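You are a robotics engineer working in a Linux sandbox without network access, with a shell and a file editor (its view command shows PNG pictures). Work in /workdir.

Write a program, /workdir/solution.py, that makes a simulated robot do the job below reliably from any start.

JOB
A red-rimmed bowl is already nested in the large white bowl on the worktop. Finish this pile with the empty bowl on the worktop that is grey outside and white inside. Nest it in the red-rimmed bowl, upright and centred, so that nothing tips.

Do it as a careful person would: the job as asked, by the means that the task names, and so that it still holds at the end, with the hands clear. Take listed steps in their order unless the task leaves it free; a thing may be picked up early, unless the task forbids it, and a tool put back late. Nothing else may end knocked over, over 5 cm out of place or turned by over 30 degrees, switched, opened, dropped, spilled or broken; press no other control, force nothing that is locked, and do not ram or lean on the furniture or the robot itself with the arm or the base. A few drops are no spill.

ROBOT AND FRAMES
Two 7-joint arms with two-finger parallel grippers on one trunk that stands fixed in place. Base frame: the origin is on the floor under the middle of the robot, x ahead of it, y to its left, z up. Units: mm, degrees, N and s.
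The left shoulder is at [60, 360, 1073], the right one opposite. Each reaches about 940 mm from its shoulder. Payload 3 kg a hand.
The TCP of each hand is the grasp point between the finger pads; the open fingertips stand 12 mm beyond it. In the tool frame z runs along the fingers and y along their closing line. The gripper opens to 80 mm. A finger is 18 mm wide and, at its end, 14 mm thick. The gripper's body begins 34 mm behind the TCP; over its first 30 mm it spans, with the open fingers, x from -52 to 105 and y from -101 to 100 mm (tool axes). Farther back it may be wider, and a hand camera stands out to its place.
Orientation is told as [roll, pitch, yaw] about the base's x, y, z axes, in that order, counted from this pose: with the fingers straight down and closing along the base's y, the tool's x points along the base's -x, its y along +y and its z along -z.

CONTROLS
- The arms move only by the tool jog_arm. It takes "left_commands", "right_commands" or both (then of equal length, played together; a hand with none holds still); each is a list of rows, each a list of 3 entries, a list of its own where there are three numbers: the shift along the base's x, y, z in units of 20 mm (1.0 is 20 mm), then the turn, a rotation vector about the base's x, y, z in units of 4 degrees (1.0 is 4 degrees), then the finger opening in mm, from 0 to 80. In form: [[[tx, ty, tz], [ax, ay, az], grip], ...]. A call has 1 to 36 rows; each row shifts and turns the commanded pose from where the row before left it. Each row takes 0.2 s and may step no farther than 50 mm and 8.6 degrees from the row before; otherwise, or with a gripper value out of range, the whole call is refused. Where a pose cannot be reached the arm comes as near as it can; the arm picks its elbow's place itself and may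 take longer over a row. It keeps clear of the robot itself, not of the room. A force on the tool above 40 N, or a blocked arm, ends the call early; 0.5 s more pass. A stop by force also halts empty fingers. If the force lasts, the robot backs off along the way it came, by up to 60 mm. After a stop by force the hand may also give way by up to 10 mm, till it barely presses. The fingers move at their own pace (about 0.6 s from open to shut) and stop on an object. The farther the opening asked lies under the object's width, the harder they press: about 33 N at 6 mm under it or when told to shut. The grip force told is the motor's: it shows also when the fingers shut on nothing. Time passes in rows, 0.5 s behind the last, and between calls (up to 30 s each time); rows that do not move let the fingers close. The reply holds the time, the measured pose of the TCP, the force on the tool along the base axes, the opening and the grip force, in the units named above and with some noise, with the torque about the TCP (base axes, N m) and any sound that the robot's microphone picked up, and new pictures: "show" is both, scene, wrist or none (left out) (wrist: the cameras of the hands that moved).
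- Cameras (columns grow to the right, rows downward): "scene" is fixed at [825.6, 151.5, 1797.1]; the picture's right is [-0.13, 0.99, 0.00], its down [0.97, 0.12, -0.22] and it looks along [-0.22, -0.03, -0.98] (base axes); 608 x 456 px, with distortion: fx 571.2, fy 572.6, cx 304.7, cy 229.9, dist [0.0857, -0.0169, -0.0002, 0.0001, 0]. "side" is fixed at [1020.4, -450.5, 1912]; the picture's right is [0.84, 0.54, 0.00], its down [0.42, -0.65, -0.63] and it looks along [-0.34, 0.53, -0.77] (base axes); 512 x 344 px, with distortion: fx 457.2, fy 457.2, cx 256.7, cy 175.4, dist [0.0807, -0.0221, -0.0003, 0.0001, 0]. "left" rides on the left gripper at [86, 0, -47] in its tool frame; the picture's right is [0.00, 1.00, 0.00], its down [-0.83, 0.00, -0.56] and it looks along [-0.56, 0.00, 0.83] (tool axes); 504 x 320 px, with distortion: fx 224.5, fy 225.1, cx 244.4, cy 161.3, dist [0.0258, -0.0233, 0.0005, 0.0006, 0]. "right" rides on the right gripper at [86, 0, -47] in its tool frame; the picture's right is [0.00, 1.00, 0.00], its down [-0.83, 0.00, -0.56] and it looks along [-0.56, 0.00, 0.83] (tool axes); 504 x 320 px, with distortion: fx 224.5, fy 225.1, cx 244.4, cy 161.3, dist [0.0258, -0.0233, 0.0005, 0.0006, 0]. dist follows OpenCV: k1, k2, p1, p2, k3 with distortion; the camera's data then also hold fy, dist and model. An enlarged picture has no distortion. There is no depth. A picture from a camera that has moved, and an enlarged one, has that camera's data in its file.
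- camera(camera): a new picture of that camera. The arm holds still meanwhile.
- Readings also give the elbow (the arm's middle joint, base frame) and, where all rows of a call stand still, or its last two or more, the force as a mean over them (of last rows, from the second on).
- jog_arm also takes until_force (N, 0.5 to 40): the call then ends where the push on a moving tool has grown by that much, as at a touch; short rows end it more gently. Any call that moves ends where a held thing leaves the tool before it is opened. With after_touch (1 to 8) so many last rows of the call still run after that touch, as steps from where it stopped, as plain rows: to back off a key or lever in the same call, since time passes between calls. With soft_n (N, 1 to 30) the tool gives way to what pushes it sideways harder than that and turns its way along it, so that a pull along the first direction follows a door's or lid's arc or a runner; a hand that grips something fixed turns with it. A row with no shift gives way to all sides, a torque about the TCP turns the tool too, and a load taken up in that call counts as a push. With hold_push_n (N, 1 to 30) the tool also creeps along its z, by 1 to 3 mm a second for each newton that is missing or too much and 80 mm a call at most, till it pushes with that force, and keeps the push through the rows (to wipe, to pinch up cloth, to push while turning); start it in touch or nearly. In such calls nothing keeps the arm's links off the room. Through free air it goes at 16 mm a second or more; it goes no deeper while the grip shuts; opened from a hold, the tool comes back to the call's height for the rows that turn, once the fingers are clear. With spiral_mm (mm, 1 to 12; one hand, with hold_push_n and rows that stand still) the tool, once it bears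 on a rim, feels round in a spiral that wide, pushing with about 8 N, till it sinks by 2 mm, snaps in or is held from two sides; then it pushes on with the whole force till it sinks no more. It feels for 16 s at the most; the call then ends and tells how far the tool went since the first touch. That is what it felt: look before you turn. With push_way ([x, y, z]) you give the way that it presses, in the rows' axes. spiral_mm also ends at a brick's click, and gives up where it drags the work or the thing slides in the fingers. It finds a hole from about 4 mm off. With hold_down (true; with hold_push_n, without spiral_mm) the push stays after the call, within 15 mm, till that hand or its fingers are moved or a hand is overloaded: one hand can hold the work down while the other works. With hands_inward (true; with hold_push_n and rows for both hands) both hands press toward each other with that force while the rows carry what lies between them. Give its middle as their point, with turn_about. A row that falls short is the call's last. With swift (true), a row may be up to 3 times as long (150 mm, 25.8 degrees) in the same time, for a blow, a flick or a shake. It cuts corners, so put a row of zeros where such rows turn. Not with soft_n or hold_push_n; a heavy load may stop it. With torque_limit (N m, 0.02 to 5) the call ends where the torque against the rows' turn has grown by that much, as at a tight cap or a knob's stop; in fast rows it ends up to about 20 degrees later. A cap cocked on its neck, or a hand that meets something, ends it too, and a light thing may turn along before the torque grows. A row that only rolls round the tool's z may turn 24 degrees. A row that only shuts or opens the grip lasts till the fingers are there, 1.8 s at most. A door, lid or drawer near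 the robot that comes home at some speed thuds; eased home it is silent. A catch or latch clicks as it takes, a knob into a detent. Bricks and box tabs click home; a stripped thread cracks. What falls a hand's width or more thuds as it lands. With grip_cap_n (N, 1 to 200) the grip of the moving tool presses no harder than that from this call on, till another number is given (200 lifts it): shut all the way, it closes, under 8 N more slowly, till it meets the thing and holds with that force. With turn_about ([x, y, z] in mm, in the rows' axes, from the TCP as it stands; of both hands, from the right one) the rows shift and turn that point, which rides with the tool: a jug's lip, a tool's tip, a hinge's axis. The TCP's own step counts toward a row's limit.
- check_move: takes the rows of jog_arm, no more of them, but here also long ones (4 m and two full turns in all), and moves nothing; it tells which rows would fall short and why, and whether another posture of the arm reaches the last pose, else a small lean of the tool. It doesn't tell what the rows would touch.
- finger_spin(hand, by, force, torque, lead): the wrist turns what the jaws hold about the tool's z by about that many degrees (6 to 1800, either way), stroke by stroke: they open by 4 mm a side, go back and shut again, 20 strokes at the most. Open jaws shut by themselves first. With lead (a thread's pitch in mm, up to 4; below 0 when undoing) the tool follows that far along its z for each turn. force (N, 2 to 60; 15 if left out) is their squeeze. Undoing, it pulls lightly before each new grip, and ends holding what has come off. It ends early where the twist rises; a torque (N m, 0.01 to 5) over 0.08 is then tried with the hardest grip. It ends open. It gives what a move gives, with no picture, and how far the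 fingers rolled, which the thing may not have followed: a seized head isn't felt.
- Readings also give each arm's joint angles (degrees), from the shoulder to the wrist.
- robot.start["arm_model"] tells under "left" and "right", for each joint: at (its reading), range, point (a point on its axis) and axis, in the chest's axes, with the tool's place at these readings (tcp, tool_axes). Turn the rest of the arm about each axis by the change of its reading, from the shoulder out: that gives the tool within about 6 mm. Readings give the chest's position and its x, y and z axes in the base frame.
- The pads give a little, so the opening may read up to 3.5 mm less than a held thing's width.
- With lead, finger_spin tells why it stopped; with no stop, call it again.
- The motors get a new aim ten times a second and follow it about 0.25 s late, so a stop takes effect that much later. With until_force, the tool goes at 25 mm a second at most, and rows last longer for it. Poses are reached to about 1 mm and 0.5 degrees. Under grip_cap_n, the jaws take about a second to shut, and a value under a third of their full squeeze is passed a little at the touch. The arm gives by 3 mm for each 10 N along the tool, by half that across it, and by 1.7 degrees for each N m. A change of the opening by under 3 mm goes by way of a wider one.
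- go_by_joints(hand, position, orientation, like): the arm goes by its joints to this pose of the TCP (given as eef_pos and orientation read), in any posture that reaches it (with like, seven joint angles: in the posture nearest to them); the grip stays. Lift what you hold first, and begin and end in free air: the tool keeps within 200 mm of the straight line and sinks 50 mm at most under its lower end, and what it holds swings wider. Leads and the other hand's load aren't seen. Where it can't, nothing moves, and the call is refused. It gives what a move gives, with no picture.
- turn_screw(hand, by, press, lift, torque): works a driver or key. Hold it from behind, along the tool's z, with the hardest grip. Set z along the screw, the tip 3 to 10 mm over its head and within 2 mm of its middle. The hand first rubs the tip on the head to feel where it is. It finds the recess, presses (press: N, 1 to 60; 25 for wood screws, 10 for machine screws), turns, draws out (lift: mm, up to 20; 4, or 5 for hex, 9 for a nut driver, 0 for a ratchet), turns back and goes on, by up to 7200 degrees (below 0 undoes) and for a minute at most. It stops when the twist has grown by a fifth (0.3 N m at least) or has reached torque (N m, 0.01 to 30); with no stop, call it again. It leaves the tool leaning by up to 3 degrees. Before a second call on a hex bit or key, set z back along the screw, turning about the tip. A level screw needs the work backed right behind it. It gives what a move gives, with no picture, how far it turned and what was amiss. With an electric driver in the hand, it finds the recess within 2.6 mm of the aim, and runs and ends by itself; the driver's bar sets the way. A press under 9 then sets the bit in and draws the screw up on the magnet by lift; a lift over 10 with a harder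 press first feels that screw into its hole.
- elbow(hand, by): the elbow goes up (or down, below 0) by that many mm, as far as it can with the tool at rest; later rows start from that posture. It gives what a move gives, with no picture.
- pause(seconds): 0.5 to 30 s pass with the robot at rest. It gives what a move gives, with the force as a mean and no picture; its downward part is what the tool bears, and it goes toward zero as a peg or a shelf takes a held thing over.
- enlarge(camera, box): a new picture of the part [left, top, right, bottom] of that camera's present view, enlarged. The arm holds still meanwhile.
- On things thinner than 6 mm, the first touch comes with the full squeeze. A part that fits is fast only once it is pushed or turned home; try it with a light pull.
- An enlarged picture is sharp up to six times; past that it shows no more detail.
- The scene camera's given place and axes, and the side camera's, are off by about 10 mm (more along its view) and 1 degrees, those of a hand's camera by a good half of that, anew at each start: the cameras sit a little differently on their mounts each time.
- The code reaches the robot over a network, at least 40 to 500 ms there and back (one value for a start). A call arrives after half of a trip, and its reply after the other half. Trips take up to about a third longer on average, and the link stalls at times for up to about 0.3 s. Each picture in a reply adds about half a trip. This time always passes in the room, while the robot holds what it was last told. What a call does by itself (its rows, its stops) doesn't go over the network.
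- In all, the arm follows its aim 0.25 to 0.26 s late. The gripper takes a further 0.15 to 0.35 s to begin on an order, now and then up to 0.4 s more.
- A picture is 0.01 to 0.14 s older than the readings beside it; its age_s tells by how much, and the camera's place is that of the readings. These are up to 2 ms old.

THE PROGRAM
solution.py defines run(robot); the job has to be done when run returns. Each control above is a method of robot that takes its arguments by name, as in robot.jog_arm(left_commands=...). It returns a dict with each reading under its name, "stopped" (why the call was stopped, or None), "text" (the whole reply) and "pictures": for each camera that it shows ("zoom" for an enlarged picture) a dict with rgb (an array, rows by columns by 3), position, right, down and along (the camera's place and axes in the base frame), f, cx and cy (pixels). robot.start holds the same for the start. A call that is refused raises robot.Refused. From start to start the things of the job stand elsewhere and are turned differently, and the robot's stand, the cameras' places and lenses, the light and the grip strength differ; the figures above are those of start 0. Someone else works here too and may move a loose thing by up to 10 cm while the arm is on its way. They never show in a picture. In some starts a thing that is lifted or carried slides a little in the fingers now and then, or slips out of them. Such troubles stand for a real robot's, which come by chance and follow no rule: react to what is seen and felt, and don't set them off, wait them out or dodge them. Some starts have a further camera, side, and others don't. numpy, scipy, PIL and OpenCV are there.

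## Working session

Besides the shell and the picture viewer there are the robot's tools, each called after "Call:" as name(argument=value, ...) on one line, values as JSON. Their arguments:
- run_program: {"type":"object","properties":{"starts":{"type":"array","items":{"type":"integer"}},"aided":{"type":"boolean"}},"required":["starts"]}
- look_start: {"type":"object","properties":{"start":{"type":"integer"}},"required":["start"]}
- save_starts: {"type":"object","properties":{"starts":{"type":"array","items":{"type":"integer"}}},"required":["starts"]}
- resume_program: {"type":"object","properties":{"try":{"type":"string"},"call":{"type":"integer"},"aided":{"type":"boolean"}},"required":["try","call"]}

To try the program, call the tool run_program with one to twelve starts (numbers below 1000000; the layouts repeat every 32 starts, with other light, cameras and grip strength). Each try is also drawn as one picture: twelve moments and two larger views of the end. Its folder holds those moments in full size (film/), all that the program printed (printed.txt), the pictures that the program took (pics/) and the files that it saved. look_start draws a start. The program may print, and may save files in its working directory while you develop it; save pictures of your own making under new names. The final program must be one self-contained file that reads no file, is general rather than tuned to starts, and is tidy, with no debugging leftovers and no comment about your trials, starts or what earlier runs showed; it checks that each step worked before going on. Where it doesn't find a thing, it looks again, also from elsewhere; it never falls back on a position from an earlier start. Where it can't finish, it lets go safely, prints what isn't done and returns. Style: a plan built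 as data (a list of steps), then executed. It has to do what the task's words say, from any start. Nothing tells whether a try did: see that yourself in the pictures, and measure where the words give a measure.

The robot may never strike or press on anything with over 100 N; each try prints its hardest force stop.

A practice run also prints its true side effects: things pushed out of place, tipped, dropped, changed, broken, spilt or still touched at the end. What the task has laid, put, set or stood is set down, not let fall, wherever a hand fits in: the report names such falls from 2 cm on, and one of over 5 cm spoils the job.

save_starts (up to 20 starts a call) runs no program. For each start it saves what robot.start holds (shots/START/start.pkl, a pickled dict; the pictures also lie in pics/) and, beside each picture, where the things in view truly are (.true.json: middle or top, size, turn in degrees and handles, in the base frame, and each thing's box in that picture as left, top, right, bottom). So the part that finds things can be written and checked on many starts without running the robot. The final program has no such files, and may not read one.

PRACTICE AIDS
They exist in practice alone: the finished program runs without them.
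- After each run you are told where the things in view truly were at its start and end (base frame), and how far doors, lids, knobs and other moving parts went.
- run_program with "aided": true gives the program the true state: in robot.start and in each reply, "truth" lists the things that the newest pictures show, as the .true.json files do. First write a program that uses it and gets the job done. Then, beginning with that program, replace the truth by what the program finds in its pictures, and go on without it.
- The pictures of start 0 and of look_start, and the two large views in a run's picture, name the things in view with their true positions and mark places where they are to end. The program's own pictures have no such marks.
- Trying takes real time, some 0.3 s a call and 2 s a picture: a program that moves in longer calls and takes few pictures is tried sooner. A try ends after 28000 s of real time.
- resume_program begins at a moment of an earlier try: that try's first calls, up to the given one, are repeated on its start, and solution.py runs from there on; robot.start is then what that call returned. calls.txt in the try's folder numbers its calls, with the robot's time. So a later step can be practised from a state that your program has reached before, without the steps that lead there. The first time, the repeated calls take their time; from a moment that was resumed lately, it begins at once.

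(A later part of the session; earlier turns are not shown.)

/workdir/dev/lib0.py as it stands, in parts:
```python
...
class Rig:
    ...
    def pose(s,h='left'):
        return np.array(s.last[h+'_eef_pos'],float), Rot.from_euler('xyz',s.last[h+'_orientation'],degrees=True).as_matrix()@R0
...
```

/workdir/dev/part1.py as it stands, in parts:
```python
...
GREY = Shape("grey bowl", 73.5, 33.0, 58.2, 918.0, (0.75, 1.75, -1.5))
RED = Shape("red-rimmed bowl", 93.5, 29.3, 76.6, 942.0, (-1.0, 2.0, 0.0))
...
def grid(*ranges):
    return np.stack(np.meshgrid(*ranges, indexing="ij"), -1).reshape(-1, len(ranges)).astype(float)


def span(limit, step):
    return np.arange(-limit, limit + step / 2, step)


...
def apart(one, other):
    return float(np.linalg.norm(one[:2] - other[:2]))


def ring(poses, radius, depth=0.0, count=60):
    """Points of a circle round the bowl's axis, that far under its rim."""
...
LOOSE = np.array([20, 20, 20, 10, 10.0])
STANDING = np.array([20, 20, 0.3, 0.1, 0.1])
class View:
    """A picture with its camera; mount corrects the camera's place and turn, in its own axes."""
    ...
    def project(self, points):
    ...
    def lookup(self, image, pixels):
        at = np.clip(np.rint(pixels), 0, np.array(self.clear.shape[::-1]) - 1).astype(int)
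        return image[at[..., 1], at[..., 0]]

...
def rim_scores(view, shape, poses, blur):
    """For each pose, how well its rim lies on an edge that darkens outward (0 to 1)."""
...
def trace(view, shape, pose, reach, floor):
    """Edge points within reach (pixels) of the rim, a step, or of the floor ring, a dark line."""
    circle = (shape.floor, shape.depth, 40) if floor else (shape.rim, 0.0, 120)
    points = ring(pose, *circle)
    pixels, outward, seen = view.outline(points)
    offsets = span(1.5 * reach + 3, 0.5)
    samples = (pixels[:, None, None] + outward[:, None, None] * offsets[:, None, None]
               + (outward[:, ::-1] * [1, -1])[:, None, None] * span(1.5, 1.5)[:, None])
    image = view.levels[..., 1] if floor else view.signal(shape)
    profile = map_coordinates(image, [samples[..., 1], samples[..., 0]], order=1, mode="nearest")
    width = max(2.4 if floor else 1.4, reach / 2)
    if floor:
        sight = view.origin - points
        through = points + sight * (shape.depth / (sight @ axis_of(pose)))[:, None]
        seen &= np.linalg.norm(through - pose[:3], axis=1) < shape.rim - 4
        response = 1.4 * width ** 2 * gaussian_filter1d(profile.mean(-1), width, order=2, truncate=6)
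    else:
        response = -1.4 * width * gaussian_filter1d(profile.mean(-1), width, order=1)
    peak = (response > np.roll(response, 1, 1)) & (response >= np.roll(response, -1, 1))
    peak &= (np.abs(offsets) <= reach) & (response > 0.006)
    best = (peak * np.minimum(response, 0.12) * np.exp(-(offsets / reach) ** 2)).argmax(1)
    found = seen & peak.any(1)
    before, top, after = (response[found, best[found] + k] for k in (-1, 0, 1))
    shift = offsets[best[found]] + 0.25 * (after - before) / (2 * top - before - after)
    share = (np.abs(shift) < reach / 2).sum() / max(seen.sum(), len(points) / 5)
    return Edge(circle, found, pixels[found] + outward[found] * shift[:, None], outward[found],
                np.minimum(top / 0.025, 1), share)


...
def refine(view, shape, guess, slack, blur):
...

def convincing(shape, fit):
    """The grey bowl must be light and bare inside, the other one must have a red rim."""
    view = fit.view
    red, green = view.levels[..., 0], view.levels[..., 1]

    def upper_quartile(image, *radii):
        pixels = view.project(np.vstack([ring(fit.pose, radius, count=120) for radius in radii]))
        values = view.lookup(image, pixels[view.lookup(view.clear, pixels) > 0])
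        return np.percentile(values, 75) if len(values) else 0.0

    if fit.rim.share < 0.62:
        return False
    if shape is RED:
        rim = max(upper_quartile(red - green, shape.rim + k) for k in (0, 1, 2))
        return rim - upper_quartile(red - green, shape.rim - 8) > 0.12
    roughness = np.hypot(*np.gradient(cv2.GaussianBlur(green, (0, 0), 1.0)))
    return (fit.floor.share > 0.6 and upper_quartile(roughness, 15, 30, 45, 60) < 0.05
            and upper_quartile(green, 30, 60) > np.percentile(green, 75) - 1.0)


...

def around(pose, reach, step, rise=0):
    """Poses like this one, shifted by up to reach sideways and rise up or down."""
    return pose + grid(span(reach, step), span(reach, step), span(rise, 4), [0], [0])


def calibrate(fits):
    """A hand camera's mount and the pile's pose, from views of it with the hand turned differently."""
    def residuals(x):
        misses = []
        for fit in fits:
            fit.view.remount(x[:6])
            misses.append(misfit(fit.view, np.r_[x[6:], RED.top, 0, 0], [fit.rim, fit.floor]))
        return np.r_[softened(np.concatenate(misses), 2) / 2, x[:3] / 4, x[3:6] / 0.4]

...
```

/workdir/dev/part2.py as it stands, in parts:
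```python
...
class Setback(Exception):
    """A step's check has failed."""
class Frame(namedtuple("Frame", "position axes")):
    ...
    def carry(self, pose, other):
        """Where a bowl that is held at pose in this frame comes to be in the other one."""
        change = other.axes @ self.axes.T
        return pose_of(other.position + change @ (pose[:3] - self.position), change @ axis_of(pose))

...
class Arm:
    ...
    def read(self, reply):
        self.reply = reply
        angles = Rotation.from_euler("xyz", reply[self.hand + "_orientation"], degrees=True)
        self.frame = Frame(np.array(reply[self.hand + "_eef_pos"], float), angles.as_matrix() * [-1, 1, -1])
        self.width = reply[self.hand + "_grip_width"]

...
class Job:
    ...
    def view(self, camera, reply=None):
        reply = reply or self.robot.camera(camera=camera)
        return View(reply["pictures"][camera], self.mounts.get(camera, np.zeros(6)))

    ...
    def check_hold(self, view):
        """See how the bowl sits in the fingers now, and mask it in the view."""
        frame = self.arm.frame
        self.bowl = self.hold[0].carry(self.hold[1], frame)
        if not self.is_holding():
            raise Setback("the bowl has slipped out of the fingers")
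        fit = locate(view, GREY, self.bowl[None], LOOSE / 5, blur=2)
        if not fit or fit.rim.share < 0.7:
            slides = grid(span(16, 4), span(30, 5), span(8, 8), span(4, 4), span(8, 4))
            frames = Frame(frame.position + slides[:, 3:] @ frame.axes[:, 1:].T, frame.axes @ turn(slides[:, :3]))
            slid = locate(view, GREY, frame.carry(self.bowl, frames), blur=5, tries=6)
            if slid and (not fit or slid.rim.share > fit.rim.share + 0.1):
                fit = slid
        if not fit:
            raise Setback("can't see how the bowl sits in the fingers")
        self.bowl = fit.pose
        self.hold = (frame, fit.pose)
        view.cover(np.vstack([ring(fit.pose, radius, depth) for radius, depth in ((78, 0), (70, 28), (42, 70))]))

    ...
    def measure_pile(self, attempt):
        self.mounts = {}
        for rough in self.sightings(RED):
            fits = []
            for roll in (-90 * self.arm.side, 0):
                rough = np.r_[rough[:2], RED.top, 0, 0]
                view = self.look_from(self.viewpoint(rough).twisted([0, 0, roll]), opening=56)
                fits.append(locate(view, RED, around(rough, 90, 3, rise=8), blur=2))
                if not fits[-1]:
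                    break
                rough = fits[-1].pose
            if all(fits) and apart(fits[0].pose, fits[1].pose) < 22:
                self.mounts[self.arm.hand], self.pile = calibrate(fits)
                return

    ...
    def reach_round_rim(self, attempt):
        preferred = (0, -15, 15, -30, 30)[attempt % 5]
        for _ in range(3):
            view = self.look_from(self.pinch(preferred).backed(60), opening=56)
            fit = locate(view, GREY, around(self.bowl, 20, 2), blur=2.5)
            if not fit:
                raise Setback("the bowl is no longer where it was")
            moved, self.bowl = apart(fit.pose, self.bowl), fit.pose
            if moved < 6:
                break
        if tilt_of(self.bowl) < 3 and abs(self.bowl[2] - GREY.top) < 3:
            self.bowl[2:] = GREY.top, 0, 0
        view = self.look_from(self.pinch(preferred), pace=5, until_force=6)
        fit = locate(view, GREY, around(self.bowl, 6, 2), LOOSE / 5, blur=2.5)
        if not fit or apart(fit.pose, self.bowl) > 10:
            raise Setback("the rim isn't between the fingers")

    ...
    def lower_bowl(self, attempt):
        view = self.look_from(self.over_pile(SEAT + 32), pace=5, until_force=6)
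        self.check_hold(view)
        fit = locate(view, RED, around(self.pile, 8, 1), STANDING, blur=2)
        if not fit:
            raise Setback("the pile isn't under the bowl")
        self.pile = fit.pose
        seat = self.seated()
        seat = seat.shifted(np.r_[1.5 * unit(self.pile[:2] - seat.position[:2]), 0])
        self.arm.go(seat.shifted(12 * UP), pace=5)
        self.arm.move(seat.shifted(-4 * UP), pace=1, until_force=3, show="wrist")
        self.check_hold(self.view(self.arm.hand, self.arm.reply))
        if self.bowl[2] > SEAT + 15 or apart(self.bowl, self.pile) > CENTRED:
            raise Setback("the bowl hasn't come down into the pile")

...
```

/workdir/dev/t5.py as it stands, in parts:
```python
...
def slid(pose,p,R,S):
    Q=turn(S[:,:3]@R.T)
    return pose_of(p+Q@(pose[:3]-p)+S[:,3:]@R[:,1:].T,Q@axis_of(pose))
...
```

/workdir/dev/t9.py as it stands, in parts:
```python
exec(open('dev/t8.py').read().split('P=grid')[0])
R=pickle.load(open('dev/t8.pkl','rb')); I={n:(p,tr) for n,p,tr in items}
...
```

```bash
cd /workdir && python - <<'EOF'
s=open('dev/part1.py').read()
s=s.replace("""    share = (np.abs(shift) < reach / 2).sum() / max(seen.sum(), len(points) / 5)""","""    share = (np.abs(shift) < reach * (0.8 if floor else 0.5)).sum() / max(seen.sum(), 20)""")
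a=s.index('def convincing'); b=s.index('def around')
s=s[:a]+'''def upper_quartile(view, image, pose, radii):
    """Of the image's values along circles in the plane of the rim."""
    pixels = view.project(np.vstack([ring(pose, radius, count=120) for radius in radii]))
    values = view.lookup(image, pixels[view.lookup(view.clear, pixels) > 0])
    return np.percentile(values, 75) if len(values) else 0.0


def has_red_rim(view, pose):
    redness = view.levels[..., 0] - view.levels[..., 1]
    rim = max(upper_quartile(view, redness, pose, [RED.rim + k]) for k in range(-2, 4))
    return rim - upper_quartile(view, redness, pose, [RED.rim - 8]) > 0.12


def is_white_and_empty(view, pose):
    green = view.levels[..., 1]
    roughness = np.hypot(*np.gradient(cv2.GaussianBlur(green, (0, 0), 1.0)))
    return (upper_quartile(view, roughness, pose, [15, 30, 45, 60]) < 0.05
            and upper_quartile(view, green, pose, [30, 60]) > np.percentile(green, 75) - 1.0)


def identified(shape, fit):
    if shape is RED:
        return has_red_rim(fit.view, fit.pose)
    return fit.floor.share > 0.62 and is_white_and_empty(fit.view, fit.pose)


def locate(view, shape, poses, slack=LOOSE, blur=1.5, tries=4, known=False):
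    """The best fit of a bowl near any of the poses, or None. A known bowl only has to show its rim."""
    scores = rim_scores(view, shape, poses, blur)
    fits = []
    for _ in range(tries):
        guess = poses[scores.argmax()]
        fit = refine(view, shape, guess, slack, blur)
        if (fit.rim.share > 0.6 and (np.abs(fit.pose - guess) < [45, 45, 45, 15, 15]).all()
                and (known or identified(shape, fit))):
            fits.append(fit)
        scores[np.linalg.norm(poses - guess, axis=1) < 20 / blur] = 0
        if scores.max() < 0.2:
            break
    return max(fits, key=lambda fit: fit.rim.share + 0.5 * fit.floor.share, default=None)


'''+s[b:]
s=s.replace("x[:3] / 4, x[3:6] / 0.4]","x[:3] / [4, 4, 7], x[3:6] / 0.45]")
open('dev/part1.py','w').write(s)

s=open('dev/part2.py').read()
s=s.replace("""fit = locate(view, GREY, self.bowl[None], LOOSE / 5, blur=2)
        if not fit or fit.rim.share < 0.7:""","""fit = locate(view, GREY, self.bowl[None], LOOSE / 5, blur=2.5, known=True)
        if not fit or fit.rim.share < 0.85:""")
s=s.replace("""frame.carry(self.bowl, frames), blur=5, tries=6)
            if slid and (not fit or slid.rim.share > fit.rim.share + 0.1):""","""frame.carry(self.bowl, frames), blur=5, tries=6, known=True)
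            if slid and slid.rim.share > (fit.rim.share if fit else 0.65) + 0.1:""")
s=s.replace("""            for roll in (-90 * self.arm.side, 0):""","""            for roll in (0, -90 * self.arm.side, 0):""")
s=s.replace("""around(rough, 90, 3, rise=8), blur=2))""","""around(rough, 40 if fits else 120, 3, rise=16), blur=2))""")
s=s.replace("""            if all(fits) and apart(fits[0].pose, fits[1].pose) < 22:
                self.mounts[self.arm.hand], self.pile = calibrate(fits)""","""            if all(fits) and apart(fits[0].pose, fits[2].pose) < 4:
                self.mounts[self.arm.hand], self.pile = calibrate(fits[1:])""")
s=s.replace("""around(self.bowl, 6, 2), LOOSE / 5, blur=2.5)""","""around(self.bowl, 6, 2), LOOSE / 5, blur=2.5, known=True)""")
s=s.replace("""        fit = locate(view, RED, around(self.pile, 8, 1), STANDING, blur=2)
        if not fit:
            raise Setback("the pile isn't under the bowl")
        self.pile = fit.pose
""","""        if not has_red_rim(view, self.pile):
            raise Setback("the pile isn't under the bowl")
""")
open('dev/part2.py','w').write(s)
EOF
cat > dev/t12.py <<'EOF'
# wide search false positives / misses with the present thresholds
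exec(open('dev/t8.py').read().split('P=grid')[0].replace("00[45]","00[456]"))
items=[i for i in items if i[0].startswith('shot') or any(k in i[0] for k in ('spot','vbowl','vpile','measure','over:scene','lift2'))]
P=grid(np.arange(350,1100,4),span(560,4),[GREY.top],[0],[0])
def work(it):
    n,p,tr=it; v=View(p)
    f=locate(v,GREY,P[np.linalg.norm(P[:,:2]-tr[:2],axis=1)>70],tries=6)
    if f and np.linalg.norm(f.pose[:2]-tr[:2])>40: print('FALSE',n,f.pose,f.rim.share,f.floor.share)
    if n.endswith('scene') and (n.startswith('shot') or ':1:' in n) or 'bowl' in n:
        f=locate(v,GREY,P,tries=6)
        if not f: print('miss',n)
        else: return f.rim.share,f.floor.share
with Pool(2) as pool: R=np.array([r for r in pool.map(work,items) if r])
print(len(items),len(R),np.percentile(R,[0,5,50],axis=0))
EOF
OMP_NUM_THREADS=1 python dev/t12.py; cat dev/part1.py dev/part2.py dev/hook.py > solution.py
```

```text
miss runs/005_start8:7:measure_bowl:left
miss runs/005_start8:47:measure_bowl:left
miss runs/005_start8:49:measure_bowl:left
miss runs/006_start40:13:measure_bowl:left
216 61 [[ 0.71  0.72]
 [ 0.75  0.97]
 [ 0.97  1.00]]
```

Call:
run_program(starts=[44,45,46,47,64,65,66,67,68,69,70,71])

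```text
start 44: the program ran to its end; ended at 70 s after 20 calls; force stops 0; side effects: none; picture: runs/007_start44/film.png
truly, at the start (base frame, mm): cereal bowl middle [612.0, 195.0, 884.0], turned 144.0 degrees; noodle bowl top [834.0, 57.0, 865.0], turned -45.0 degrees; dark red dishcloth middle [530.0, 414.0, 860.0], its own corners [[441.0, 416.0, 857.0], [528.0, 327.0, 857.0], [534.0, 329.0, 863.0], [444.0, 416.0, 863.0]], 52% lying open; domed steel lid middle [449.0, 594.0, 963.0], turned -45.0 degrees; shallow steel pan middle [449.0, 594.0, 896.0], turned -45.0 degrees; dark steel tray middle [512.0, 556.0, 858.0], turned -45.0 degrees; chopper cord middle [495.0, 677.0, 955.0]
truly, at the end (base frame, mm): cereal bowl middle [827.0, 58.0, 909.0], turned 136.0 degrees; noodle bowl top [829.0, 58.0, 865.0], turned -45.0 degrees; domed steel lid middle [449.0, 594.0, 963.0], turned -45.0 degrees; dark red dishcloth middle [530.0, 414.0, 860.0], its own corners [[441.0, 416.0, 857.0], [528.0, 327.0, 857.0], [534.0, 329.0, 863.0], [444.0, 416.0, 863.0]], 52% lying open; shallow steel pan middle [449.0, 594.0, 896.0], turned -45.0 degrees; dark steel tray middle [512.0, 556.0, 858.0], turned -45.0 degrees
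truly, parts that move: top right drawer unit drawer slides from 0 (shut) to 495 (open) mm: 0 at the start, 0 to 0 on the way, 0 at the end; second right drawer unit drawer slides from 0 (shut) to 495 (open) mm: 0 at the start, 0 to 0 on the way, 0 at the end
Nested: the grey bowl leans by 1.7 degrees and is 1.7 mm off the middle.

start 45: the program ran to its end; ended at 79 s after 26 calls; force stops 0; side effects: none; picture: runs/007_start45/film.png
truly, at the start (base frame, mm): cereal bowl middle [698.0, 231.0, 884.0], turned 15.0 degrees; noodle bowl top [870.0, 21.0, 865.0], turned -45.0 degrees; domed steel lid middle [485.0, 559.0, 963.0], turned -45.0 degrees; dark red dishcloth middle [565.0, 378.0, 860.0], its own corners [[476.0, 381.0, 857.0], [564.0, 292.0, 857.0], [569.0, 294.0, 863.0], [480.0, 381.0, 863.0]], 52% lying open; chopper cord middle [530.0, 641.0, 955.0]; shallow steel pan middle [485.0, 559.0, 896.0], turned -45.0 degrees; dark steel tray middle [547.0, 520.0, 858.0], turned -45.0 degrees
truly, at the end (base frame, mm): cereal bowl middle [867.0, 22.0, 909.0], turned 1.0 degrees; noodle bowl top [866.0, 23.0, 865.0], turned -45.0 degrees; domed steel lid middle [485.0, 559.0, 963.0], turned -45.0 degrees; dark red dishcloth middle [565.0, 378.0, 860.0], its own corners [[476.0, 381.0, 857.0], [564.0, 292.0, 857.0], [569.0, 294.0, 863.0], [480.0, 381.0, 863.0]], 52% lying open; chopper cord middle [530.0, 641.0, 955.0]; shallow steel pan middle [485.0, 559.0, 896.0], turned -45.0 degrees; dark steel tray middle [547.0, 520.0, 858.0], turned -45.0 degrees; cooker power key middle [275.0, 578.0, 910.0], slid to -0.0 (shut 0.0, open 2.0)
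truly, parts that move: top right drawer unit drawer slides from 0 (shut) to 495 (open) mm: 0 at the start, 0 to 0 on the way, 0 at the end; second right drawer unit drawer slides from 0 (shut) to 495 (open) mm: 0 at the start, 0 to 0 on the way, 0 at the end; cooker power key slides from 0 (shut) to 2 (open) mm: -0 at the start, -0 to -0 on the way, -0 at the end
Nested: the grey bowl leans by 1.4 degrees and is 0.5 mm off the middle.

start 46: the program ran to its end; ended at 83 s after 26 calls; force stops 0; side effects: none; picture: runs/007_start46/film.png
truly, at the start (base frame, mm): cereal bowl middle [658.0, 219.0, 884.0], turned 106.0 degrees; noodle bowl top [870.0, 92.0, 865.0], turned -45.0 degrees; domed steel lid middle [485.0, 630.0, 963.0], turned -45.0 degrees; dark red dishcloth middle [565.0, 449.0, 860.0], its own corners [[476.0, 452.0, 857.0], [564.0, 363.0, 857.0], [569.0, 365.0, 863.0], [480.0, 452.0, 863.0]], 52% lying open; shallow steel pan middle [485.0, 630.0, 896.0], turned -45.0 degrees
truly, at the end (base frame, mm): cereal bowl middle [867.0, 93.0, 908.0], turned 94.0 degrees; noodle bowl top [867.0, 93.0, 865.0], turned -46.0 degrees; domed steel lid middle [485.0, 630.0, 963.0], turned -45.0 degrees; dark red dishcloth middle [565.0, 449.0, 860.0], its own corners [[476.0, 452.0, 857.0], [564.0, 363.0, 857.0], [569.0, 365.0, 863.0], [480.0, 452.0, 863.0]], 52% lying open; shallow steel pan middle [485.0, 630.0, 896.0], turned -45.0 degrees
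truly, parts that move: top right drawer unit drawer slides from 0 (shut) to 495 (open) mm: 0 at the start, 0 to 0 on the way, 0 at the end; second right drawer unit drawer slides from 0 (shut) to 495 (open) mm: 0 at the start, 0 to 0 on the way, 0 at the end
Nested: the grey bowl leans by 1.1 degrees and is 0.8 mm off the middle.

start 47: the program ran to its end; ended at 82 s after 26 calls; force stops 0; side effects: none; picture: runs/007_start47/film.png
truly, at the start (base frame, mm): cereal bowl middle [656.0, 169.0, 884.0], turned -129.0 degrees; noodle bowl top [870.0, 22.0, 865.0], turned -45.0 degrees; dark red dishcloth middle [565.0, 379.0, 860.0], its own corners [[476.0, 381.0, 857.0], [564.0, 292.0, 857.0], [569.0, 294.0, 863.0], [480.0, 381.0, 863.0]], 52% lying open; domed steel lid middle [485.0, 559.0, 963.0], turned -45.0 degrees; dark steel tray middle [547.0, 521.0, 858.0], turned -45.0 degrees; shallow steel pan middle [485.0, 559.0, 896.0], turned -45.0 degrees; chopper cord middle [530.0, 642.0, 955.0]
truly, at the end (base frame, mm): cereal bowl middle [867.0, 22.0, 910.0], turned -133.0 degrees; noodle bowl top [867.0, 22.0, 865.0], turned -45.0 degrees; domed steel lid middle [485.0, 559.0, 963.0], turned -45.0 degrees; dark red dishcloth middle [565.0, 379.0, 860.0], its own corners [[476.0, 381.0, 857.0], [564.0, 292.0, 857.0], [569.0, 294.0, 863.0], [480.0, 381.0, 863.0]], 52% lying open; chopper cord middle [530.0, 642.0, 955.0]; shallow steel pan middle [485.0, 559.0, 896.0], turned -45.0 degrees; dark steel tray middle [547.0, 521.0, 858.0], turned -45.0 degrees; cooker power key middle [275.0, 578.0, 910.0], slid to -0.0 (shut 0.0, open 2.0)
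truly, parts that move: top right drawer unit drawer slides from 0 (shut) to 495 (open) mm: 0 at the start, 0 to 0 on the way, 0 at the end; second right drawer unit drawer slides from 0 (shut) to 495 (open) mm: 0 at the start, 0 to 0 on the way, 0 at the end; cooker power key slides from 0 (shut) to 2 (open) mm: -0 at the start, -0 to -0 on the way, -0 at the end
Nested: the grey bowl leans by 0.3 degrees and is 1.2 mm off the middle.

start 64: the program ran to its end; ended at 67 s after 20 calls; force stops 0; side effects: none; picture: runs/007_start64/film.png
truly, at the start (base frame, mm): cereal bowl middle [724.0, 321.0, 884.0], turned 93.0 degrees; noodle bowl top [834.0, 57.0, 865.0], turned -45.0 degrees; domed steel lid middle [450.0, 594.0, 963.0], turned -45.0 degrees; dark red dishcloth middle [530.0, 414.0, 860.0], its own corners [[441.0, 416.0, 857.0], [528.0, 327.0, 857.0], [534.0, 329.0, 863.0], [444.0, 416.0, 863.0]], 52% lying open; shallow steel pan middle [450.0, 594.0, 896.0], turned -45.0 degrees; chopper cord middle [495.0, 677.0, 955.0]; dark steel tray middle [512.0, 556.0, 858.0], turned -45.0 degrees; cooker power key middle [240.0, 613.0, 910.0], slid to -0.0 (shut 0.0, open 2.0)
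truly, at the end (base frame, mm): cereal bowl middle [831.0, 59.0, 909.0], turned 73.0 degrees; noodle bowl top [830.0, 57.0, 865.0], turned -46.0 degrees; domed steel lid middle [450.0, 594.0, 963.0], turned -45.0 degrees; dark red dishcloth middle [530.0, 414.0, 860.0], its own corners [[441.0, 416.0, 857.0], [528.0, 327.0, 857.0], [534.0, 329.0, 863.0], [444.0, 416.0, 863.0]], 52% lying open; shallow steel pan middle [450.0, 594.0, 896.0], turned -45.0 degrees; chopper cord middle [495.0, 677.0, 955.0]; dark steel tray middle [512.0, 556.0, 858.0], turned -45.0 degrees
truly, parts that move: cooker power key slides from 0 (shut) to 2 (open) mm: -0 at the start, -0 to -0 on the way, -0 at the end; top right drawer unit drawer slides from 0 (shut) to 495 (open) mm: 0 at the start, 0 to 0 on the way, 0 at the end; second right drawer unit drawer slides from 0 (shut) to 495 (open) mm: 0 at the start, 0 to 0 on the way, 0 at the end
Nested: the grey bowl leans by 1.0 degrees and is 2.4 mm off the middle.

start 65: the program ran to its end; ended at 66 s after 20 calls; force stops 0; side effects: none; picture: runs/007_start65/film.png
truly, at the start (base frame, mm): cereal bowl middle [803.0, 316.0, 884.0], turned -138.0 degrees; noodle bowl top [870.0, 22.0, 865.0], turned -45.0 degrees; domed steel lid middle [485.0, 559.0, 963.0], turned -45.0 degrees; dark red dishcloth middle [565.0, 379.0, 860.0], its own corners [[476.0, 381.0, 857.0], [564.0, 292.0, 857.0], [569.0, 294.0, 863.0], [480.0, 381.0, 863.0]], 52% lying open; chopper cord middle [530.0, 642.0, 955.0]; shallow steel pan middle [485.0, 559.0, 896.0], turned -45.0 degrees; dark steel tray middle [547.0, 521.0, 858.0], turned -45.0 degrees; noodle bowl middle [870.0, 22.0, 899.0], turned -45.0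 degrees; large white bowl middle [870.0, 22.0, 893.0], turned -45.0 degrees
truly, at the end (base frame, mm): cereal bowl middle [866.0, 23.0, 910.0], turned -156.0 degrees; noodle bowl top [867.0, 23.0, 865.0], turned -45.0 degrees; domed steel lid middle [485.0, 559.0, 963.0], turned -45.0 degrees; dark red dishcloth middle [565.0, 379.0, 860.0], its own corners [[476.0, 381.0, 857.0], [564.0, 292.0, 857.0], [569.0, 294.0, 863.0], [480.0, 381.0, 863.0]], 52% lying open; chopper cord middle [530.0, 642.0, 955.0]; shallow steel pan middle [485.0, 559.0, 896.0], turned -45.0 degrees; dark steel tray middle [547.0, 521.0, 858.0], turned -45.0 degrees
truly, parts that move: top right drawer unit drawer slides from 0 (shut) to 495 (open) mm: 0 at the start, 0 to 0 on the way, 0 at the end; second right drawer unit drawer slides from 0 (shut) to 495 (open) mm: 0 at the start, 0 to 0 on the way, 0 at the end
Nested: the grey bowl leans by 0.3 degrees and is 1.2 mm off the middle.

start 66: the program ran to its end; ended at 79 s after 26 calls; force stops 0; side effects: none; picture: runs/007_start66/film.png
truly, at the start (base frame, mm): cereal bowl middle [701.0, 268.0, 884.0], turned -142.0 degrees; noodle bowl top [870.0, 21.0, 865.0], turned -45.0 degrees; domed steel lid middle [485.0, 559.0, 963.0], turned -45.0 degrees; dark red dishcloth middle [565.0, 378.0, 860.0], its own corners [[476.0, 381.0, 857.0], [564.0, 292.0, 857.0], [569.0, 294.0, 863.0], [480.0, 381.0, 863.0]], 52% lying open; shallow steel pan middle [485.0, 559.0, 896.0], turned -45.0 degrees; chopper cord middle [530.0, 641.0, 955.0]; dark steel tray middle [547.0, 520.0, 858.0], turned -45.0 degrees; cooker power key middle [275.0, 578.0, 910.0], slid to -0.0 (shut 0.0, open 2.0)
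truly, at the end (base frame, mm): cereal bowl middle [867.0, 23.0, 910.0], turned -155.0 degrees; noodle bowl top [867.0, 22.0, 865.0], turned -45.0 degrees; domed steel lid middle [485.0, 559.0, 963.0], turned -45.0 degrees; dark red dishcloth middle [565.0, 378.0, 860.0], its own corners [[476.0, 381.0, 857.0], [564.0, 292.0, 857.0], [569.0, 294.0, 863.0], [480.0, 381.0, 863.0]], 52% lying open; chopper cord middle [530.0, 641.0, 955.0]; shallow steel pan middle [485.0, 559.0, 896.0], turned -45.0 degrees; dark steel tray middle [547.0, 520.0, 858.0], turned -45.0 degrees; cooker power key middle [275.0, 578.0, 910.0], slid to -0.0 (shut 0.0, open 2.0)
truly, parts that move: cooker power key slides from 0 (shut) to 2 (open) mm: -0 at the start, -0 to -0 on the way, -0 at the end; top right drawer unit drawer slides from 0 (shut) to 495 (open) mm: 0 at the start, 0 to 0 on the way, 0 at the end; second right drawer unit drawer slides from 0 (shut) to 495 (open) mm: 0 at the start, 0 to 0 on the way, 0 at the end
Nested: the grey bowl leans by 0.3 degrees and is 1.3 mm off the middle.

start 67: the program ran to its end; ended at 89 s after 28 calls; force stops 0; side effects: none; picture: runs/007_start67/film.png
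truly, at the start (base frame, mm): cereal bowl middle [688.0, 151.0, 884.0], turned -27.0 degrees; noodle bowl top [870.0, 21.0, 865.0], turned -45.0 degrees; domed steel lid middle [485.0, 559.0, 963.0], turned -45.0 degrees; dark red dishcloth middle [565.0, 378.0, 860.0], its own corners [[476.0, 381.0, 857.0], [564.0, 292.0, 857.0], [569.0, 294.0, 863.0], [480.0, 381.0, 863.0]], 52% lying open; chopper cord middle [530.0, 641.0, 955.0]; shallow steel pan middle [485.0, 559.0, 896.0], turned -45.0 degrees
truly, at the end (base frame, mm): cereal bowl middle [864.0, 22.0, 909.0], turned -20.0 degrees; noodle bowl top [867.0, 22.0, 865.0], turned -45.0 degrees; domed steel lid middle [485.0, 559.0, 963.0], turned -45.0 degrees; dark red dishcloth middle [565.0, 378.0, 860.0], its own corners [[476.0, 381.0, 857.0], [564.0, 292.0, 857.0], [569.0, 294.0, 863.0], [480.0, 381.0, 863.0]], 52% lying open; chopper cord middle [530.0, 641.0, 955.0]; shallow steel pan middle [485.0, 559.0, 896.0], turned -45.0 degrees; dark steel tray middle [547.0, 520.0, 858.0], turned -45.0 degrees; cooker power key middle [275.0, 578.0, 910.0], slid to -0.0 (shut 0.0, open 2.0)
truly, parts that move: top right drawer unit drawer slides from 0 (shut) to 495 (open) mm: 0 at the start, 0 to 0 on the way, 0 at the end; second right drawer unit drawer slides from 0 (shut) to 495 (open) mm: 0 at the start, 0 to 0 on the way, 0 at the end; cooker power key slides from 0 (shut) to 2 (open) mm: -0 at the start, -0 to -0 on the way, -0 at the end
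Setback at 'lift the bowl': stopped in row 8 (left hand): the held thing left the tool; the commanded pose is now the measured one
Nested: the grey bowl leans by 2.5 degrees and is 2.2 mm off the middle.

start 68: the program ran to its end; ended at 71 s after 20 calls; force stops 0; side effects: none; picture: runs/007_start68/film.png
truly, at the start (base frame, mm): cereal bowl middle [824.0, 280.0, 884.0], turned 131.0 degrees; noodle bowl top [905.0, -14.0, 865.0], turned -45.0 degrees; domed steel lid middle [520.0, 523.0, 963.0], turned -45.0 degrees; dark red dishcloth middle [600.0, 343.0, 860.0], its own corners [[512.0, 346.0, 857.0], [599.0, 257.0, 857.0], [605.0, 259.0, 863.0], [515.0, 346.0, 863.0]], 52% lying open; shallow steel pan middle [520.0, 523.0, 896.0], turned -45.0 degrees; dark steel tray middle [582.0, 485.0, 858.0], turned -45.0 degrees; chopper cord middle [565.0, 606.0, 955.0]
truly, at the end (base frame, mm): cereal bowl middle [902.0, -10.0, 909.0], turned 112.0 degrees; noodle bowl top [903.0, -13.0, 865.0], turned -46.0 degrees; domed steel lid middle [520.0, 523.0, 963.0], turned -45.0 degrees; chopper cord middle [565.0, 606.0, 955.0]; shallow steel pan middle [520.0, 523.0, 896.0], turned -45.0 degrees; dark red dishcloth middle [600.0, 343.0, 860.0], its own corners [[512.0, 346.0, 857.0], [599.0, 257.0, 857.0], [605.0, 259.0, 863.0], [515.0, 346.0, 863.0]], 52% lying open; dark steel tray middle [582.0, 485.0, 858.0], turned -45.0 degrees
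truly, parts that move: top right drawer unit drawer slides from 0 (shut) to 495 (open) mm: 0 at the start, 0 to 0 on the way, 0 at the end; second right drawer unit drawer slides from 0 (shut) to 495 (open) mm: 0 at the start, 0 to 0 on the way, 0 at the end
Nested: the grey bowl leans by 2.2 degrees and is 2.5 mm off the middle.

start 69: the program ran to its end; ended at 87 s after 26 calls; force stops 0; side effects: none; picture: runs/007_start69/film.png
truly, at the start (base frame, mm): cereal bowl middle [706.0, 253.0, 884.0], turned -46.0 degrees; noodle bowl top [870.0, 92.0, 865.0], turned -45.0 degrees; dark red dishcloth middle [565.0, 449.0, 860.0], its own corners [[476.0, 452.0, 857.0], [564.0, 363.0, 857.0], [569.0, 365.0, 863.0], [480.0, 452.0, 863.0]], 52% lying open; domed steel lid middle [485.0, 630.0, 963.0], turned -45.0 degrees; dark steel tray middle [547.0, 591.0, 858.0], turned -45.0 degrees; shallow steel pan middle [485.0, 630.0, 896.0], turned -45.0 degrees; chopper cord middle [530.0, 712.0, 955.0]
truly, at the end (base frame, mm): cereal bowl middle [864.0, 94.0, 910.0], turned -53.0 degrees; noodle bowl top [864.0, 93.0, 865.0], turned -46.0 degrees; domed steel lid middle [485.0, 630.0, 963.0], turned -45.0 degrees; dark red dishcloth middle [565.0, 449.0, 860.0], its own corners [[476.0, 452.0, 857.0], [564.0, 363.0, 857.0], [569.0, 365.0, 863.0], [480.0, 452.0, 863.0]], 52% lying open; shallow steel pan middle [485.0, 630.0, 896.0], turned -45.0 degrees
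truly, parts that move: top right drawer unit drawer slides from 0 (shut) to 495 (open) mm: 0 at the start, 0 to 0 on the way, 0 at the end; second right drawer unit drawer slides from 0 (shut) to 495 (open) mm: 0 at the start, 0 to 0 on the way, 0 at the end
Nested: the grey bowl leans by 0.0 degrees and is 1.1 mm off the middle.

start 70: the program ran to its end; ended at 82 s after 26 calls; force stops 0; side effects: none; picture: runs/007_start70/film.png
truly, at the start (base frame, mm): cereal bowl middle [665.0, 152.0, 884.0], turned -124.0 degrees; noodle bowl top [870.0, 21.0, 865.0], turned -45.0 degrees; dark red dishcloth middle [565.0, 378.0, 860.0], its own corners [[476.0, 381.0, 857.0], [564.0, 292.0, 857.0], [569.0, 294.0, 863.0], [480.0, 381.0, 863.0]], 52% lying open; domed steel lid middle [485.0, 559.0, 963.0], turned -45.0 degrees; shallow steel pan middle [485.0, 559.0, 896.0], turned -45.0 degrees; dark steel tray middle [547.0, 520.0, 858.0], turned -45.0 degrees
truly, at the end (base frame, mm): cereal bowl middle [866.0, 22.0, 908.0], turned -124.0 degrees; noodle bowl top [866.0, 23.0, 865.0], turned -45.0 degrees; domed steel lid middle [485.0, 559.0, 963.0], turned -45.0 degrees; dark red dishcloth middle [565.0, 378.0, 860.0], its own corners [[476.0, 381.0, 857.0], [564.0, 292.0, 857.0], [569.0, 294.0, 863.0], [480.0, 381.0, 863.0]], 52% lying open; chopper cord middle [530.0, 641.0, 955.0]; shallow steel pan middle [485.0, 559.0, 896.0], turned -45.0 degrees; dark steel tray middle [547.0, 520.0, 858.0], turned -45.0 degrees
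truly, parts that move: top right drawer unit drawer slides from 0 (shut) to 495 (open) mm: 0 at the start, 0 to 0 on the way, 0 at the end; second right drawer unit drawer slides from 0 (shut) to 495 (open) mm: 0 at the start, 0 to 0 on the way, 0 at the end
Nested: the grey bowl leans by 0.6 degrees and is 0.5 mm off the middle.

start 71: the program ran to its end; ended at 205 s after 66 calls; force stops 0; side effects: none; picture: runs/007_start71/film.png
truly, at the start (base frame, mm): cereal bowl middle [629.0, 222.0, 884.0], turned 99.0 degrees; noodle bowl top [870.0, 92.0, 865.0], turned -45.0 degrees; dark red dishcloth middle [565.0, 449.0, 860.0], its own corners [[476.0, 452.0, 857.0], [564.0, 362.0, 857.0], [569.0, 365.0, 863.0], [480.0, 452.0, 863.0]], 52% lying open; domed steel lid middle [485.0, 629.0, 963.0], turned -45.0 degrees; shallow steel pan middle [485.0, 629.0, 896.0], turned -45.0 degrees; dark steel tray middle [547.0, 591.0, 858.0], turned -45.0 degrees; chopper cord middle [530.0, 712.0, 955.0]; cooker power key middle [275.0, 648.0, 910.0], slid to -0.0 (shut 0.0, open 2.0)
truly, at the end (base frame, mm): cereal bowl middle [867.0, 93.0, 908.0], turned 115.0 degrees; noodle bowl top [867.0, 93.0, 865.0], turned -45.0 degrees; domed steel lid middle [485.0, 629.0, 963.0], turned -45.0 degrees; dark red dishcloth middle [565.0, 449.0, 860.0], its own corners [[476.0, 452.0, 857.0], [564.0, 362.0, 857.0], [569.0, 365.0, 863.0], [480.0, 452.0, 863.0]], 52% lying open; shallow steel pan middle [485.0, 629.0, 896.0], turned -45.0 degrees
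truly, parts that move: cooker power key slides from 0 (shut) to 2 (open) mm: -0 at the start, -0 to -0 on the way, -0 at the end; top right drawer unit drawer slides from 0 (shut) to 495 (open) mm: 0 at the start, 0 to 0 on the way, 0 at the end; second right drawer unit drawer slides from 0 (shut) to 495 (open) mm: 0 at the start, 0 to 0 on the way, 0 at the end; cooker more key slides from 0 (shut) to 2 (open) mm: -0 at the start, -0 to -0 on the way, -0 at the end; cooker less key slides from 0 (shut) to 2 (open) mm: -0 at the start, -0 to -0 on the way, -0 at the end
Setback at 'lift the bowl': stopped in row 9 (left hand): the held thing left the tool; the commanded pose is now the measured one
Setback at 'lift the bowl': stopped in row 10 (left hand): the held thing left the tool; the commanded pose is now the measured one
Setback at 'lower it into the pile': can't see how the bowl sits in the fingers
Nested: the grey bowl leans by 1.0 degrees and is 1.2 mm off the middle.
```

```bash
cd /workdir && sed -n 16,27p runs/007_start67/log.txt | cut -c1-170; echo; grep -v -e 'rise<' -e 'spot<' runs/007_start71/log.txt | sed -n 9,62p | cut -c1-170; python - <<'EOF'
import pickle
for s in (67,71):
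    L=pickle.load(open(f'/workdir/runs/007_start{s}/log.pkl','rb'))
    for i,(w,r,T) in enumerate(L):
        if w in('grip_rim','lift_bowl'): print(s,i+1,w,r['left_gripper_force'],r['left_torque'],[ (k,v) for k,v in r.items() if 'sound' in k or 'heard' in k])
    print([r['text'] for w,r,T in L if r['stopped'] and 'left the' in r['stopped']][0][:900])
EOF
```

```text
      see grey 441 [688.2 152.1 918.0  -0.3   0.4] 0.87 1.00
9 reach_round_rim t30 [620.6 174.3 914.2] [  17.9    0.0 -108.4] F [ 0.0  0.0 -0.1] w 56.1 
      see grey 49 [688.0 152.8 918.4  -0.3   0.2] 0.85 0.80
10 grip_rim t33 [620.6 174.5 914.3] [  17.8    0.0 -108.3] F [0.3 0.2 0.1] w 3.1 
      see grey 1 [687.1 152.4 918.8  -0.6  -0.0] 0.98 0.75
11 lift_bowl t36 [619.6 174.3 926.9] [  18.2   -0.1 -108.4] F [ 0.4  0.3 -3.4] w 3.1 
12 lift_bowl t38 [ 621.0  174.5 1018.1] [  17.9    0.2 -108.4] F [-0.2 -0.1  0.3] w 0.0 the held thing left the to
13 rise<free_hand t40 [ 609.0  178.9 1055.8] [  17.9    0.2 -108.4] F [-0.1  0.6 -1.3] w 0.0 
14 rise<free_hand t42 [ 609.1  178.8 1055.7] [  17.9    0.2 -108.4] F [-0.1  0.0 -0.2] w 0.0 
15 measure_bowl t44 [ 600.2  208.0 1043.0] [  18.0    0.2 -108.4] F [-0.2  0.0 -0.0] w 56.6 
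      see grey 17161 [667.2 158.0 917.4  -0.6   0.2] 0.73 1.00
16 reach_round_rim t46 [590.4 206.0 969.3] [  18.7    0.1 -123.4] F [ 0.1 -0.3  0.0] w 56.6 

      see red- 7056 [868.0  84.6 931.4   0.2  -1.1] 1.00 1.00
      mount [  1.9  -1.2 -12.3  -0.5   0.4  -0.2] [869.9  90.7 942.0   0.0   0.0]
7 measure_bowl t22 [ 531.2  279.3 1041.2] [  18.1    0.0 -102.8] F [-0.2  0.1 -0.0] w 56.0 
      see grey 17161 [629.6 220.3 918.1   0.1   0.5] 0.94 1.00
8 reach_round_rim t25 [542.4 242.7 970.7] [  17.9   -0.5 -103.7] F [-0.1 -0.4  0.1] w 56.0 
      see grey 441 [629.4 220.6 917.9  -0.1   0.6] 0.88 0.97
9 reach_round_rim t29 [560.5 237.8 913.2] [  17.9    0.0 -103.7] F [-0.0 -0.2 -0.3] w 56.0 
      see grey 49 [629.5 221.0 918.1  -0.2   0.4] 0.81 1.00
10 grip_rim t32 [560.4 238.0 913.3] [  17.7   -0.1 -103.6] F [-0.3  0.7  0.2] w 3.1 
      see grey 1 [628.1 219.4 918.0  -1.1   0.6] 0.62 1.00
      see grey 5265 [625.7 224.0 936.9  -6.3   9.4] 0.69 0.32
11 lift_bowl t34 [560.2 237.8 925.4] [  18.1   -0.1 -103.7] F [ 0.3 -0.8 -2.6] w 3.1 
12 lift_bowl t37 [ 559.9  237.3 1024.1] [  17.9   -0.1 -103.7] F [-0.5  0.9  0.0] w 0.0 the held thing left the to
15 measure_bowl t42 [ 536.8  267.1 1041.8] [  17.9   -0.1 -103.7] F [ 0.0  0.1 -0.4] w 55.8 
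      see grey 17161 [589.7 230.6 917.9   0.5   0.3] 0.99 1.00
16 reach_round_rim t45 [511.6 274.9 971.7] [  17.8   -0.4 -118.7] F [ 0.3  0.3 -0.2] w 55.8 
      see grey 441 [589.6 230.8 917.6   0.3   0.6] 0.95 0.97
17 reach_round_rim t49 [527.3 265.0 914.3] [  18.0    0.0 -118.7] F [-0.1  0.1 -0.3] w 55.8 
      see grey 49 [589.5 231.0 917.9   0.0   0.4] 0.72 1.00
18 grip_rim t52 [527.3 264.9 914.0] [  17.9    0.0 -118.8] F [-0.5 -0.4 -0.1] w 3.9 
      see grey 1 [590.8 231.2 917.9   0.0   0.6] 0.66 1.00
      see grey 5265 [590.8 231.2 917.9   0.0   0.6] 0.66 1.00
19 lift_bowl t54 [527.8 265.3 926.6] [  18.1    0.2 -118.8] F [ 0.1 -1.0 -3.6] w 3.9 
20 lift_bowl t57 [ 526.8  265.2 1031.5] [  17.9    0.1 -118.7] F [-0.6 -0.6  0.2] w 0.0  the held thing left the t
21 measure_bowl t59 [ 499.5  278.9 1041.6] [  18.0   -0.1 -103.7] F [-0.4  0.1  0.2] w 56.2 
      see grey 17161 [532.9 263.4 917.4   0.4   0.4] 1.00 1.00
22 reach_round_rim t62 [443.5 258.5 970.9] [ 17.7  -0.2 -86.8] F [ 0.2 -0.2 -0.1] w 56.2 
      see grey 441 [532.6 263.6 917.9   0.1   0.3] 0.96 1.00
23 reach_round_rim t66 [461.5 259.1 913.5] [ 17.9   0.3 -86.3] F [ 0.2 -0.2  0.1] w 56.2 
      see grey 49 [532.7 264.0 918.5  -0.2   0.4] 0.89 1.00
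24 grip_rim t69 [461.5 259.2 913.5] [ 17.8   0.2 -86.3] F [0.3 0.3 0.1] w 4.7 
      see grey 1 [532.5 263.7 918.5  -0.3   0.3] 0.87 1.00
25 lift_bowl t71 [460.8 259.2 925.6] [ 18.0  -0.1 -86.3] F [ 0.0 -0.3 -3.7] w 4.7 
26 lift_bowl t73 [ 461.6  259.4 1030.0] [ 17.9  -0.1 -86.3] F [-0.4 -0.2 -3.2] w 4.6 
      see grey 1 [ 532.9  264.4 1032.2   -0.1    1.6] 0.90 1.00
27 carry_to_pile t78 [ 783.6  119.6 1031.3] [  17.7    1.5 -108.6] F [ 0.2 -0.1 -3.2] w 3.4 
      see grey 1 [ 853.1   98.3 1029.9    1.1    1.5] 0.72 1.00
      see grey 5265 [ 854.5   97.5 1028.7    0.8    1.7] 0.72 0.84
      see red- 12321 [869.8  90.8 942.1   0.0  -0.0] 1.00 0.95
28 lower_bowl t84 [799.4 114.7 973.1] [  18.1    3.1 -110.1] F [-0.1 -0.2 -3.4] w 3.1 
      see grey 1 None
      see grey 5265 [870.0  90.8 967.1   1.3   0.0] 0.72 1.00
29 free_hand t87 [ 800.0  115.1 1035.7] [  18.1    3.1 -110.1] F [ 0.4 -0.3 -3.4] w 3.1 
30 free_hand t92 [ 461.1  278.7 1034.1] [  18.3    3.2 -103.1] F [-0.3  0.1 -3.0] w 3.1 
31 free_hand t95 [461.2 278.6 942.0] [  18.3    3.2 -103.1] F [ 0.0  0.1 -3.0] w 3.1 
32 free_hand t98 [461.4 278.7 923.9] [  18.3    3.2 -103.1] F [-0.9 -0.5 -3.3] w 3.1  the force on the tool cha
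33 free_hand t100 [461.5 278.7 923.9] [  18.3    3.2 -103.1] F [-0.1  0.2 -0.4] w 39.9 
      see red- 52828 [864.3 102.1 944.0   1.0  -1.1] 1.00 1.00
37 measure_pile t109 [ 775.6  155.9 1066.3] [  18.1    0.4 -107.8] F [ 0.1 -0.4  0.3] w 56.2 
      see red- 59049 [868.0  84.6 931.2   0.1  -1.1] 1.00 1.00
38 measure_pile t114 [ 781.4  140.3 1066.3] [ -0.2 -18.0 -18.6] F [-0.1  0.3 -0.2] w 56.2 
      see red- 7056 [876.9  84.5 933.8   0.4  -0.4] 1.00 1.00
39 measure_pile t118 [ 790.6  140.2 1066.2] [  18.0    0.1 -108.5] F [ 0.1 -0.2  0.1] w 56.2 
      see red- 7056 [867.8  84.6 931.2   0.2  -1.0] 1.00 1.00
67 10 grip_rim 35.1 [0.0, 0.07, 0.06] []
67 11 lift_bowl 35.4 [0.04, 0.21, 0.01] []
67 12 lift_bowl 27.0 [-0.04, -0.01, 0.0] []
67 18 grip_rim 35.2 [0.03, -0.02, -0.07] []
67 19 lift_bowl 35.2 [0.15, 0.21, 0.0] []
67 20 lift_bowl 35.1 [0.11, 0.19, -0.02] []
clock: 37.8
left_eef_pos: [621.0, 174.5, 1018.1]
left_orientation: [17.9, 0.2, -108.4]
left_force: [-0.2, -0.1, 0.3]
left_torque: [-0.04, -0.01, 0.0]
left_grip_width: 0.0
left_gripper_force: 27.0
left_joint angles: [-0.8, 3.9, 19.2, 128.2, -2.7, 30.2, -88.2]
left_elbow: [159.1, 333.0, 1382.9]
right_eef_pos: [480.7, -360.1, 1240.7]
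right_orientation: [0.0, 0.0, 0.0]
right_force: [-0.3, -0.2, 0.2]
right_torque: [0.02, -0.02, -0.02]
right_grip_width: 80.0
right_gripper_force: 0.2
right_joint angles: [3.2, -24.6, -2.5, 118.9, -1.0, 85.7, 1.0]
right_elbow: [7.2, -368.9, 1393.1]
left joints allow a turn about the tool's z of: [120.0, -200.0]
chest position: [0.0, 0.0, 1073.1]
chest axes: [[1.0, 0.0001, 0.0001], [-0.0001, 1.0, 0.0], [-0.0001, 0.0, 1.0]]
stopped in row 8 (left hand): the held thing left the tool; the commanded pose is now the measured one
71 10 grip_rim 34.2 [-0.02, 0.11, 0.03] []
71 11 lift_bowl 33.6 [0.07, 0.2, -0.02] []
71 12 lift_bowl 25.2 [0.0, -0.03, 0.02] []
71 18 grip_rim 34.4 [0.02, 0.08, -0.08] []
71 19 lift_bowl 33.8 [0.11, 0.23, 0.05] []
71 20 lift_bowl 25.9 [-0.06, 0.03, -0.02] []
71 24 grip_rim 33.4 [-0.03, 0.02, 0.02] []
71 25 lift_bowl 34.4 [0.01, 0.22, 0.0] []
71 26 lift_bowl 33.9 [-0.05, 0.24, 0.01] []
71 50 grip_rim 33.3 [0.02, 0.05, 0.09] []
71 51 lift_bowl 33.9 [0.18, 0.19, -0.01] []
71 52 lift_bowl 33.7 [0.16, 0.19, 0.03] []
clock: 36.8
left_eef_pos: [559.9, 237.3, 1024.1]
left_orientation: [17.9, -0.1, -103.7]
left_force: [-0.5, 0.9, 0.0]
left_torque: [0.0, -0.03, 0.02]
left_grip_width: 0.0
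left_gripper_force: 25.2
left_joint angles: [7.9, -9.1, 5.9, 142.4, 2.0, 28.7, -91.3]
left_elbow: [91.2, 344.8, 1396.5]
right_eef_pos: [480.0, -360.5, 1243.3]
right_orientation: [0.0, 0.0, 0.0]
right_force: [0.1, 0.0, 0.6]
right_torque: [0.0, -0.02, 0.0]
right_grip_width: 80.2
right_gripper_force: 0.0
right_joint angles: [11.3, -25.0, -8.9, 118.6, -3.8, 86.2, 3.5]
right_elbow: [4.8, -382.2, 1397.5]
left joints allow a turn about the tool's z of: [120.0, -250.0]
chest position: [-0.1, -0.1, 1073.0]
chest axes: [[1.0, 0.0, 0.0002], [0.0, 1.0, 0.0], [-0.0002, 0.0, 1.0]]
stopped in row 9 (left hand): the held thing left the tool; the commanded pose is now the measured one
```

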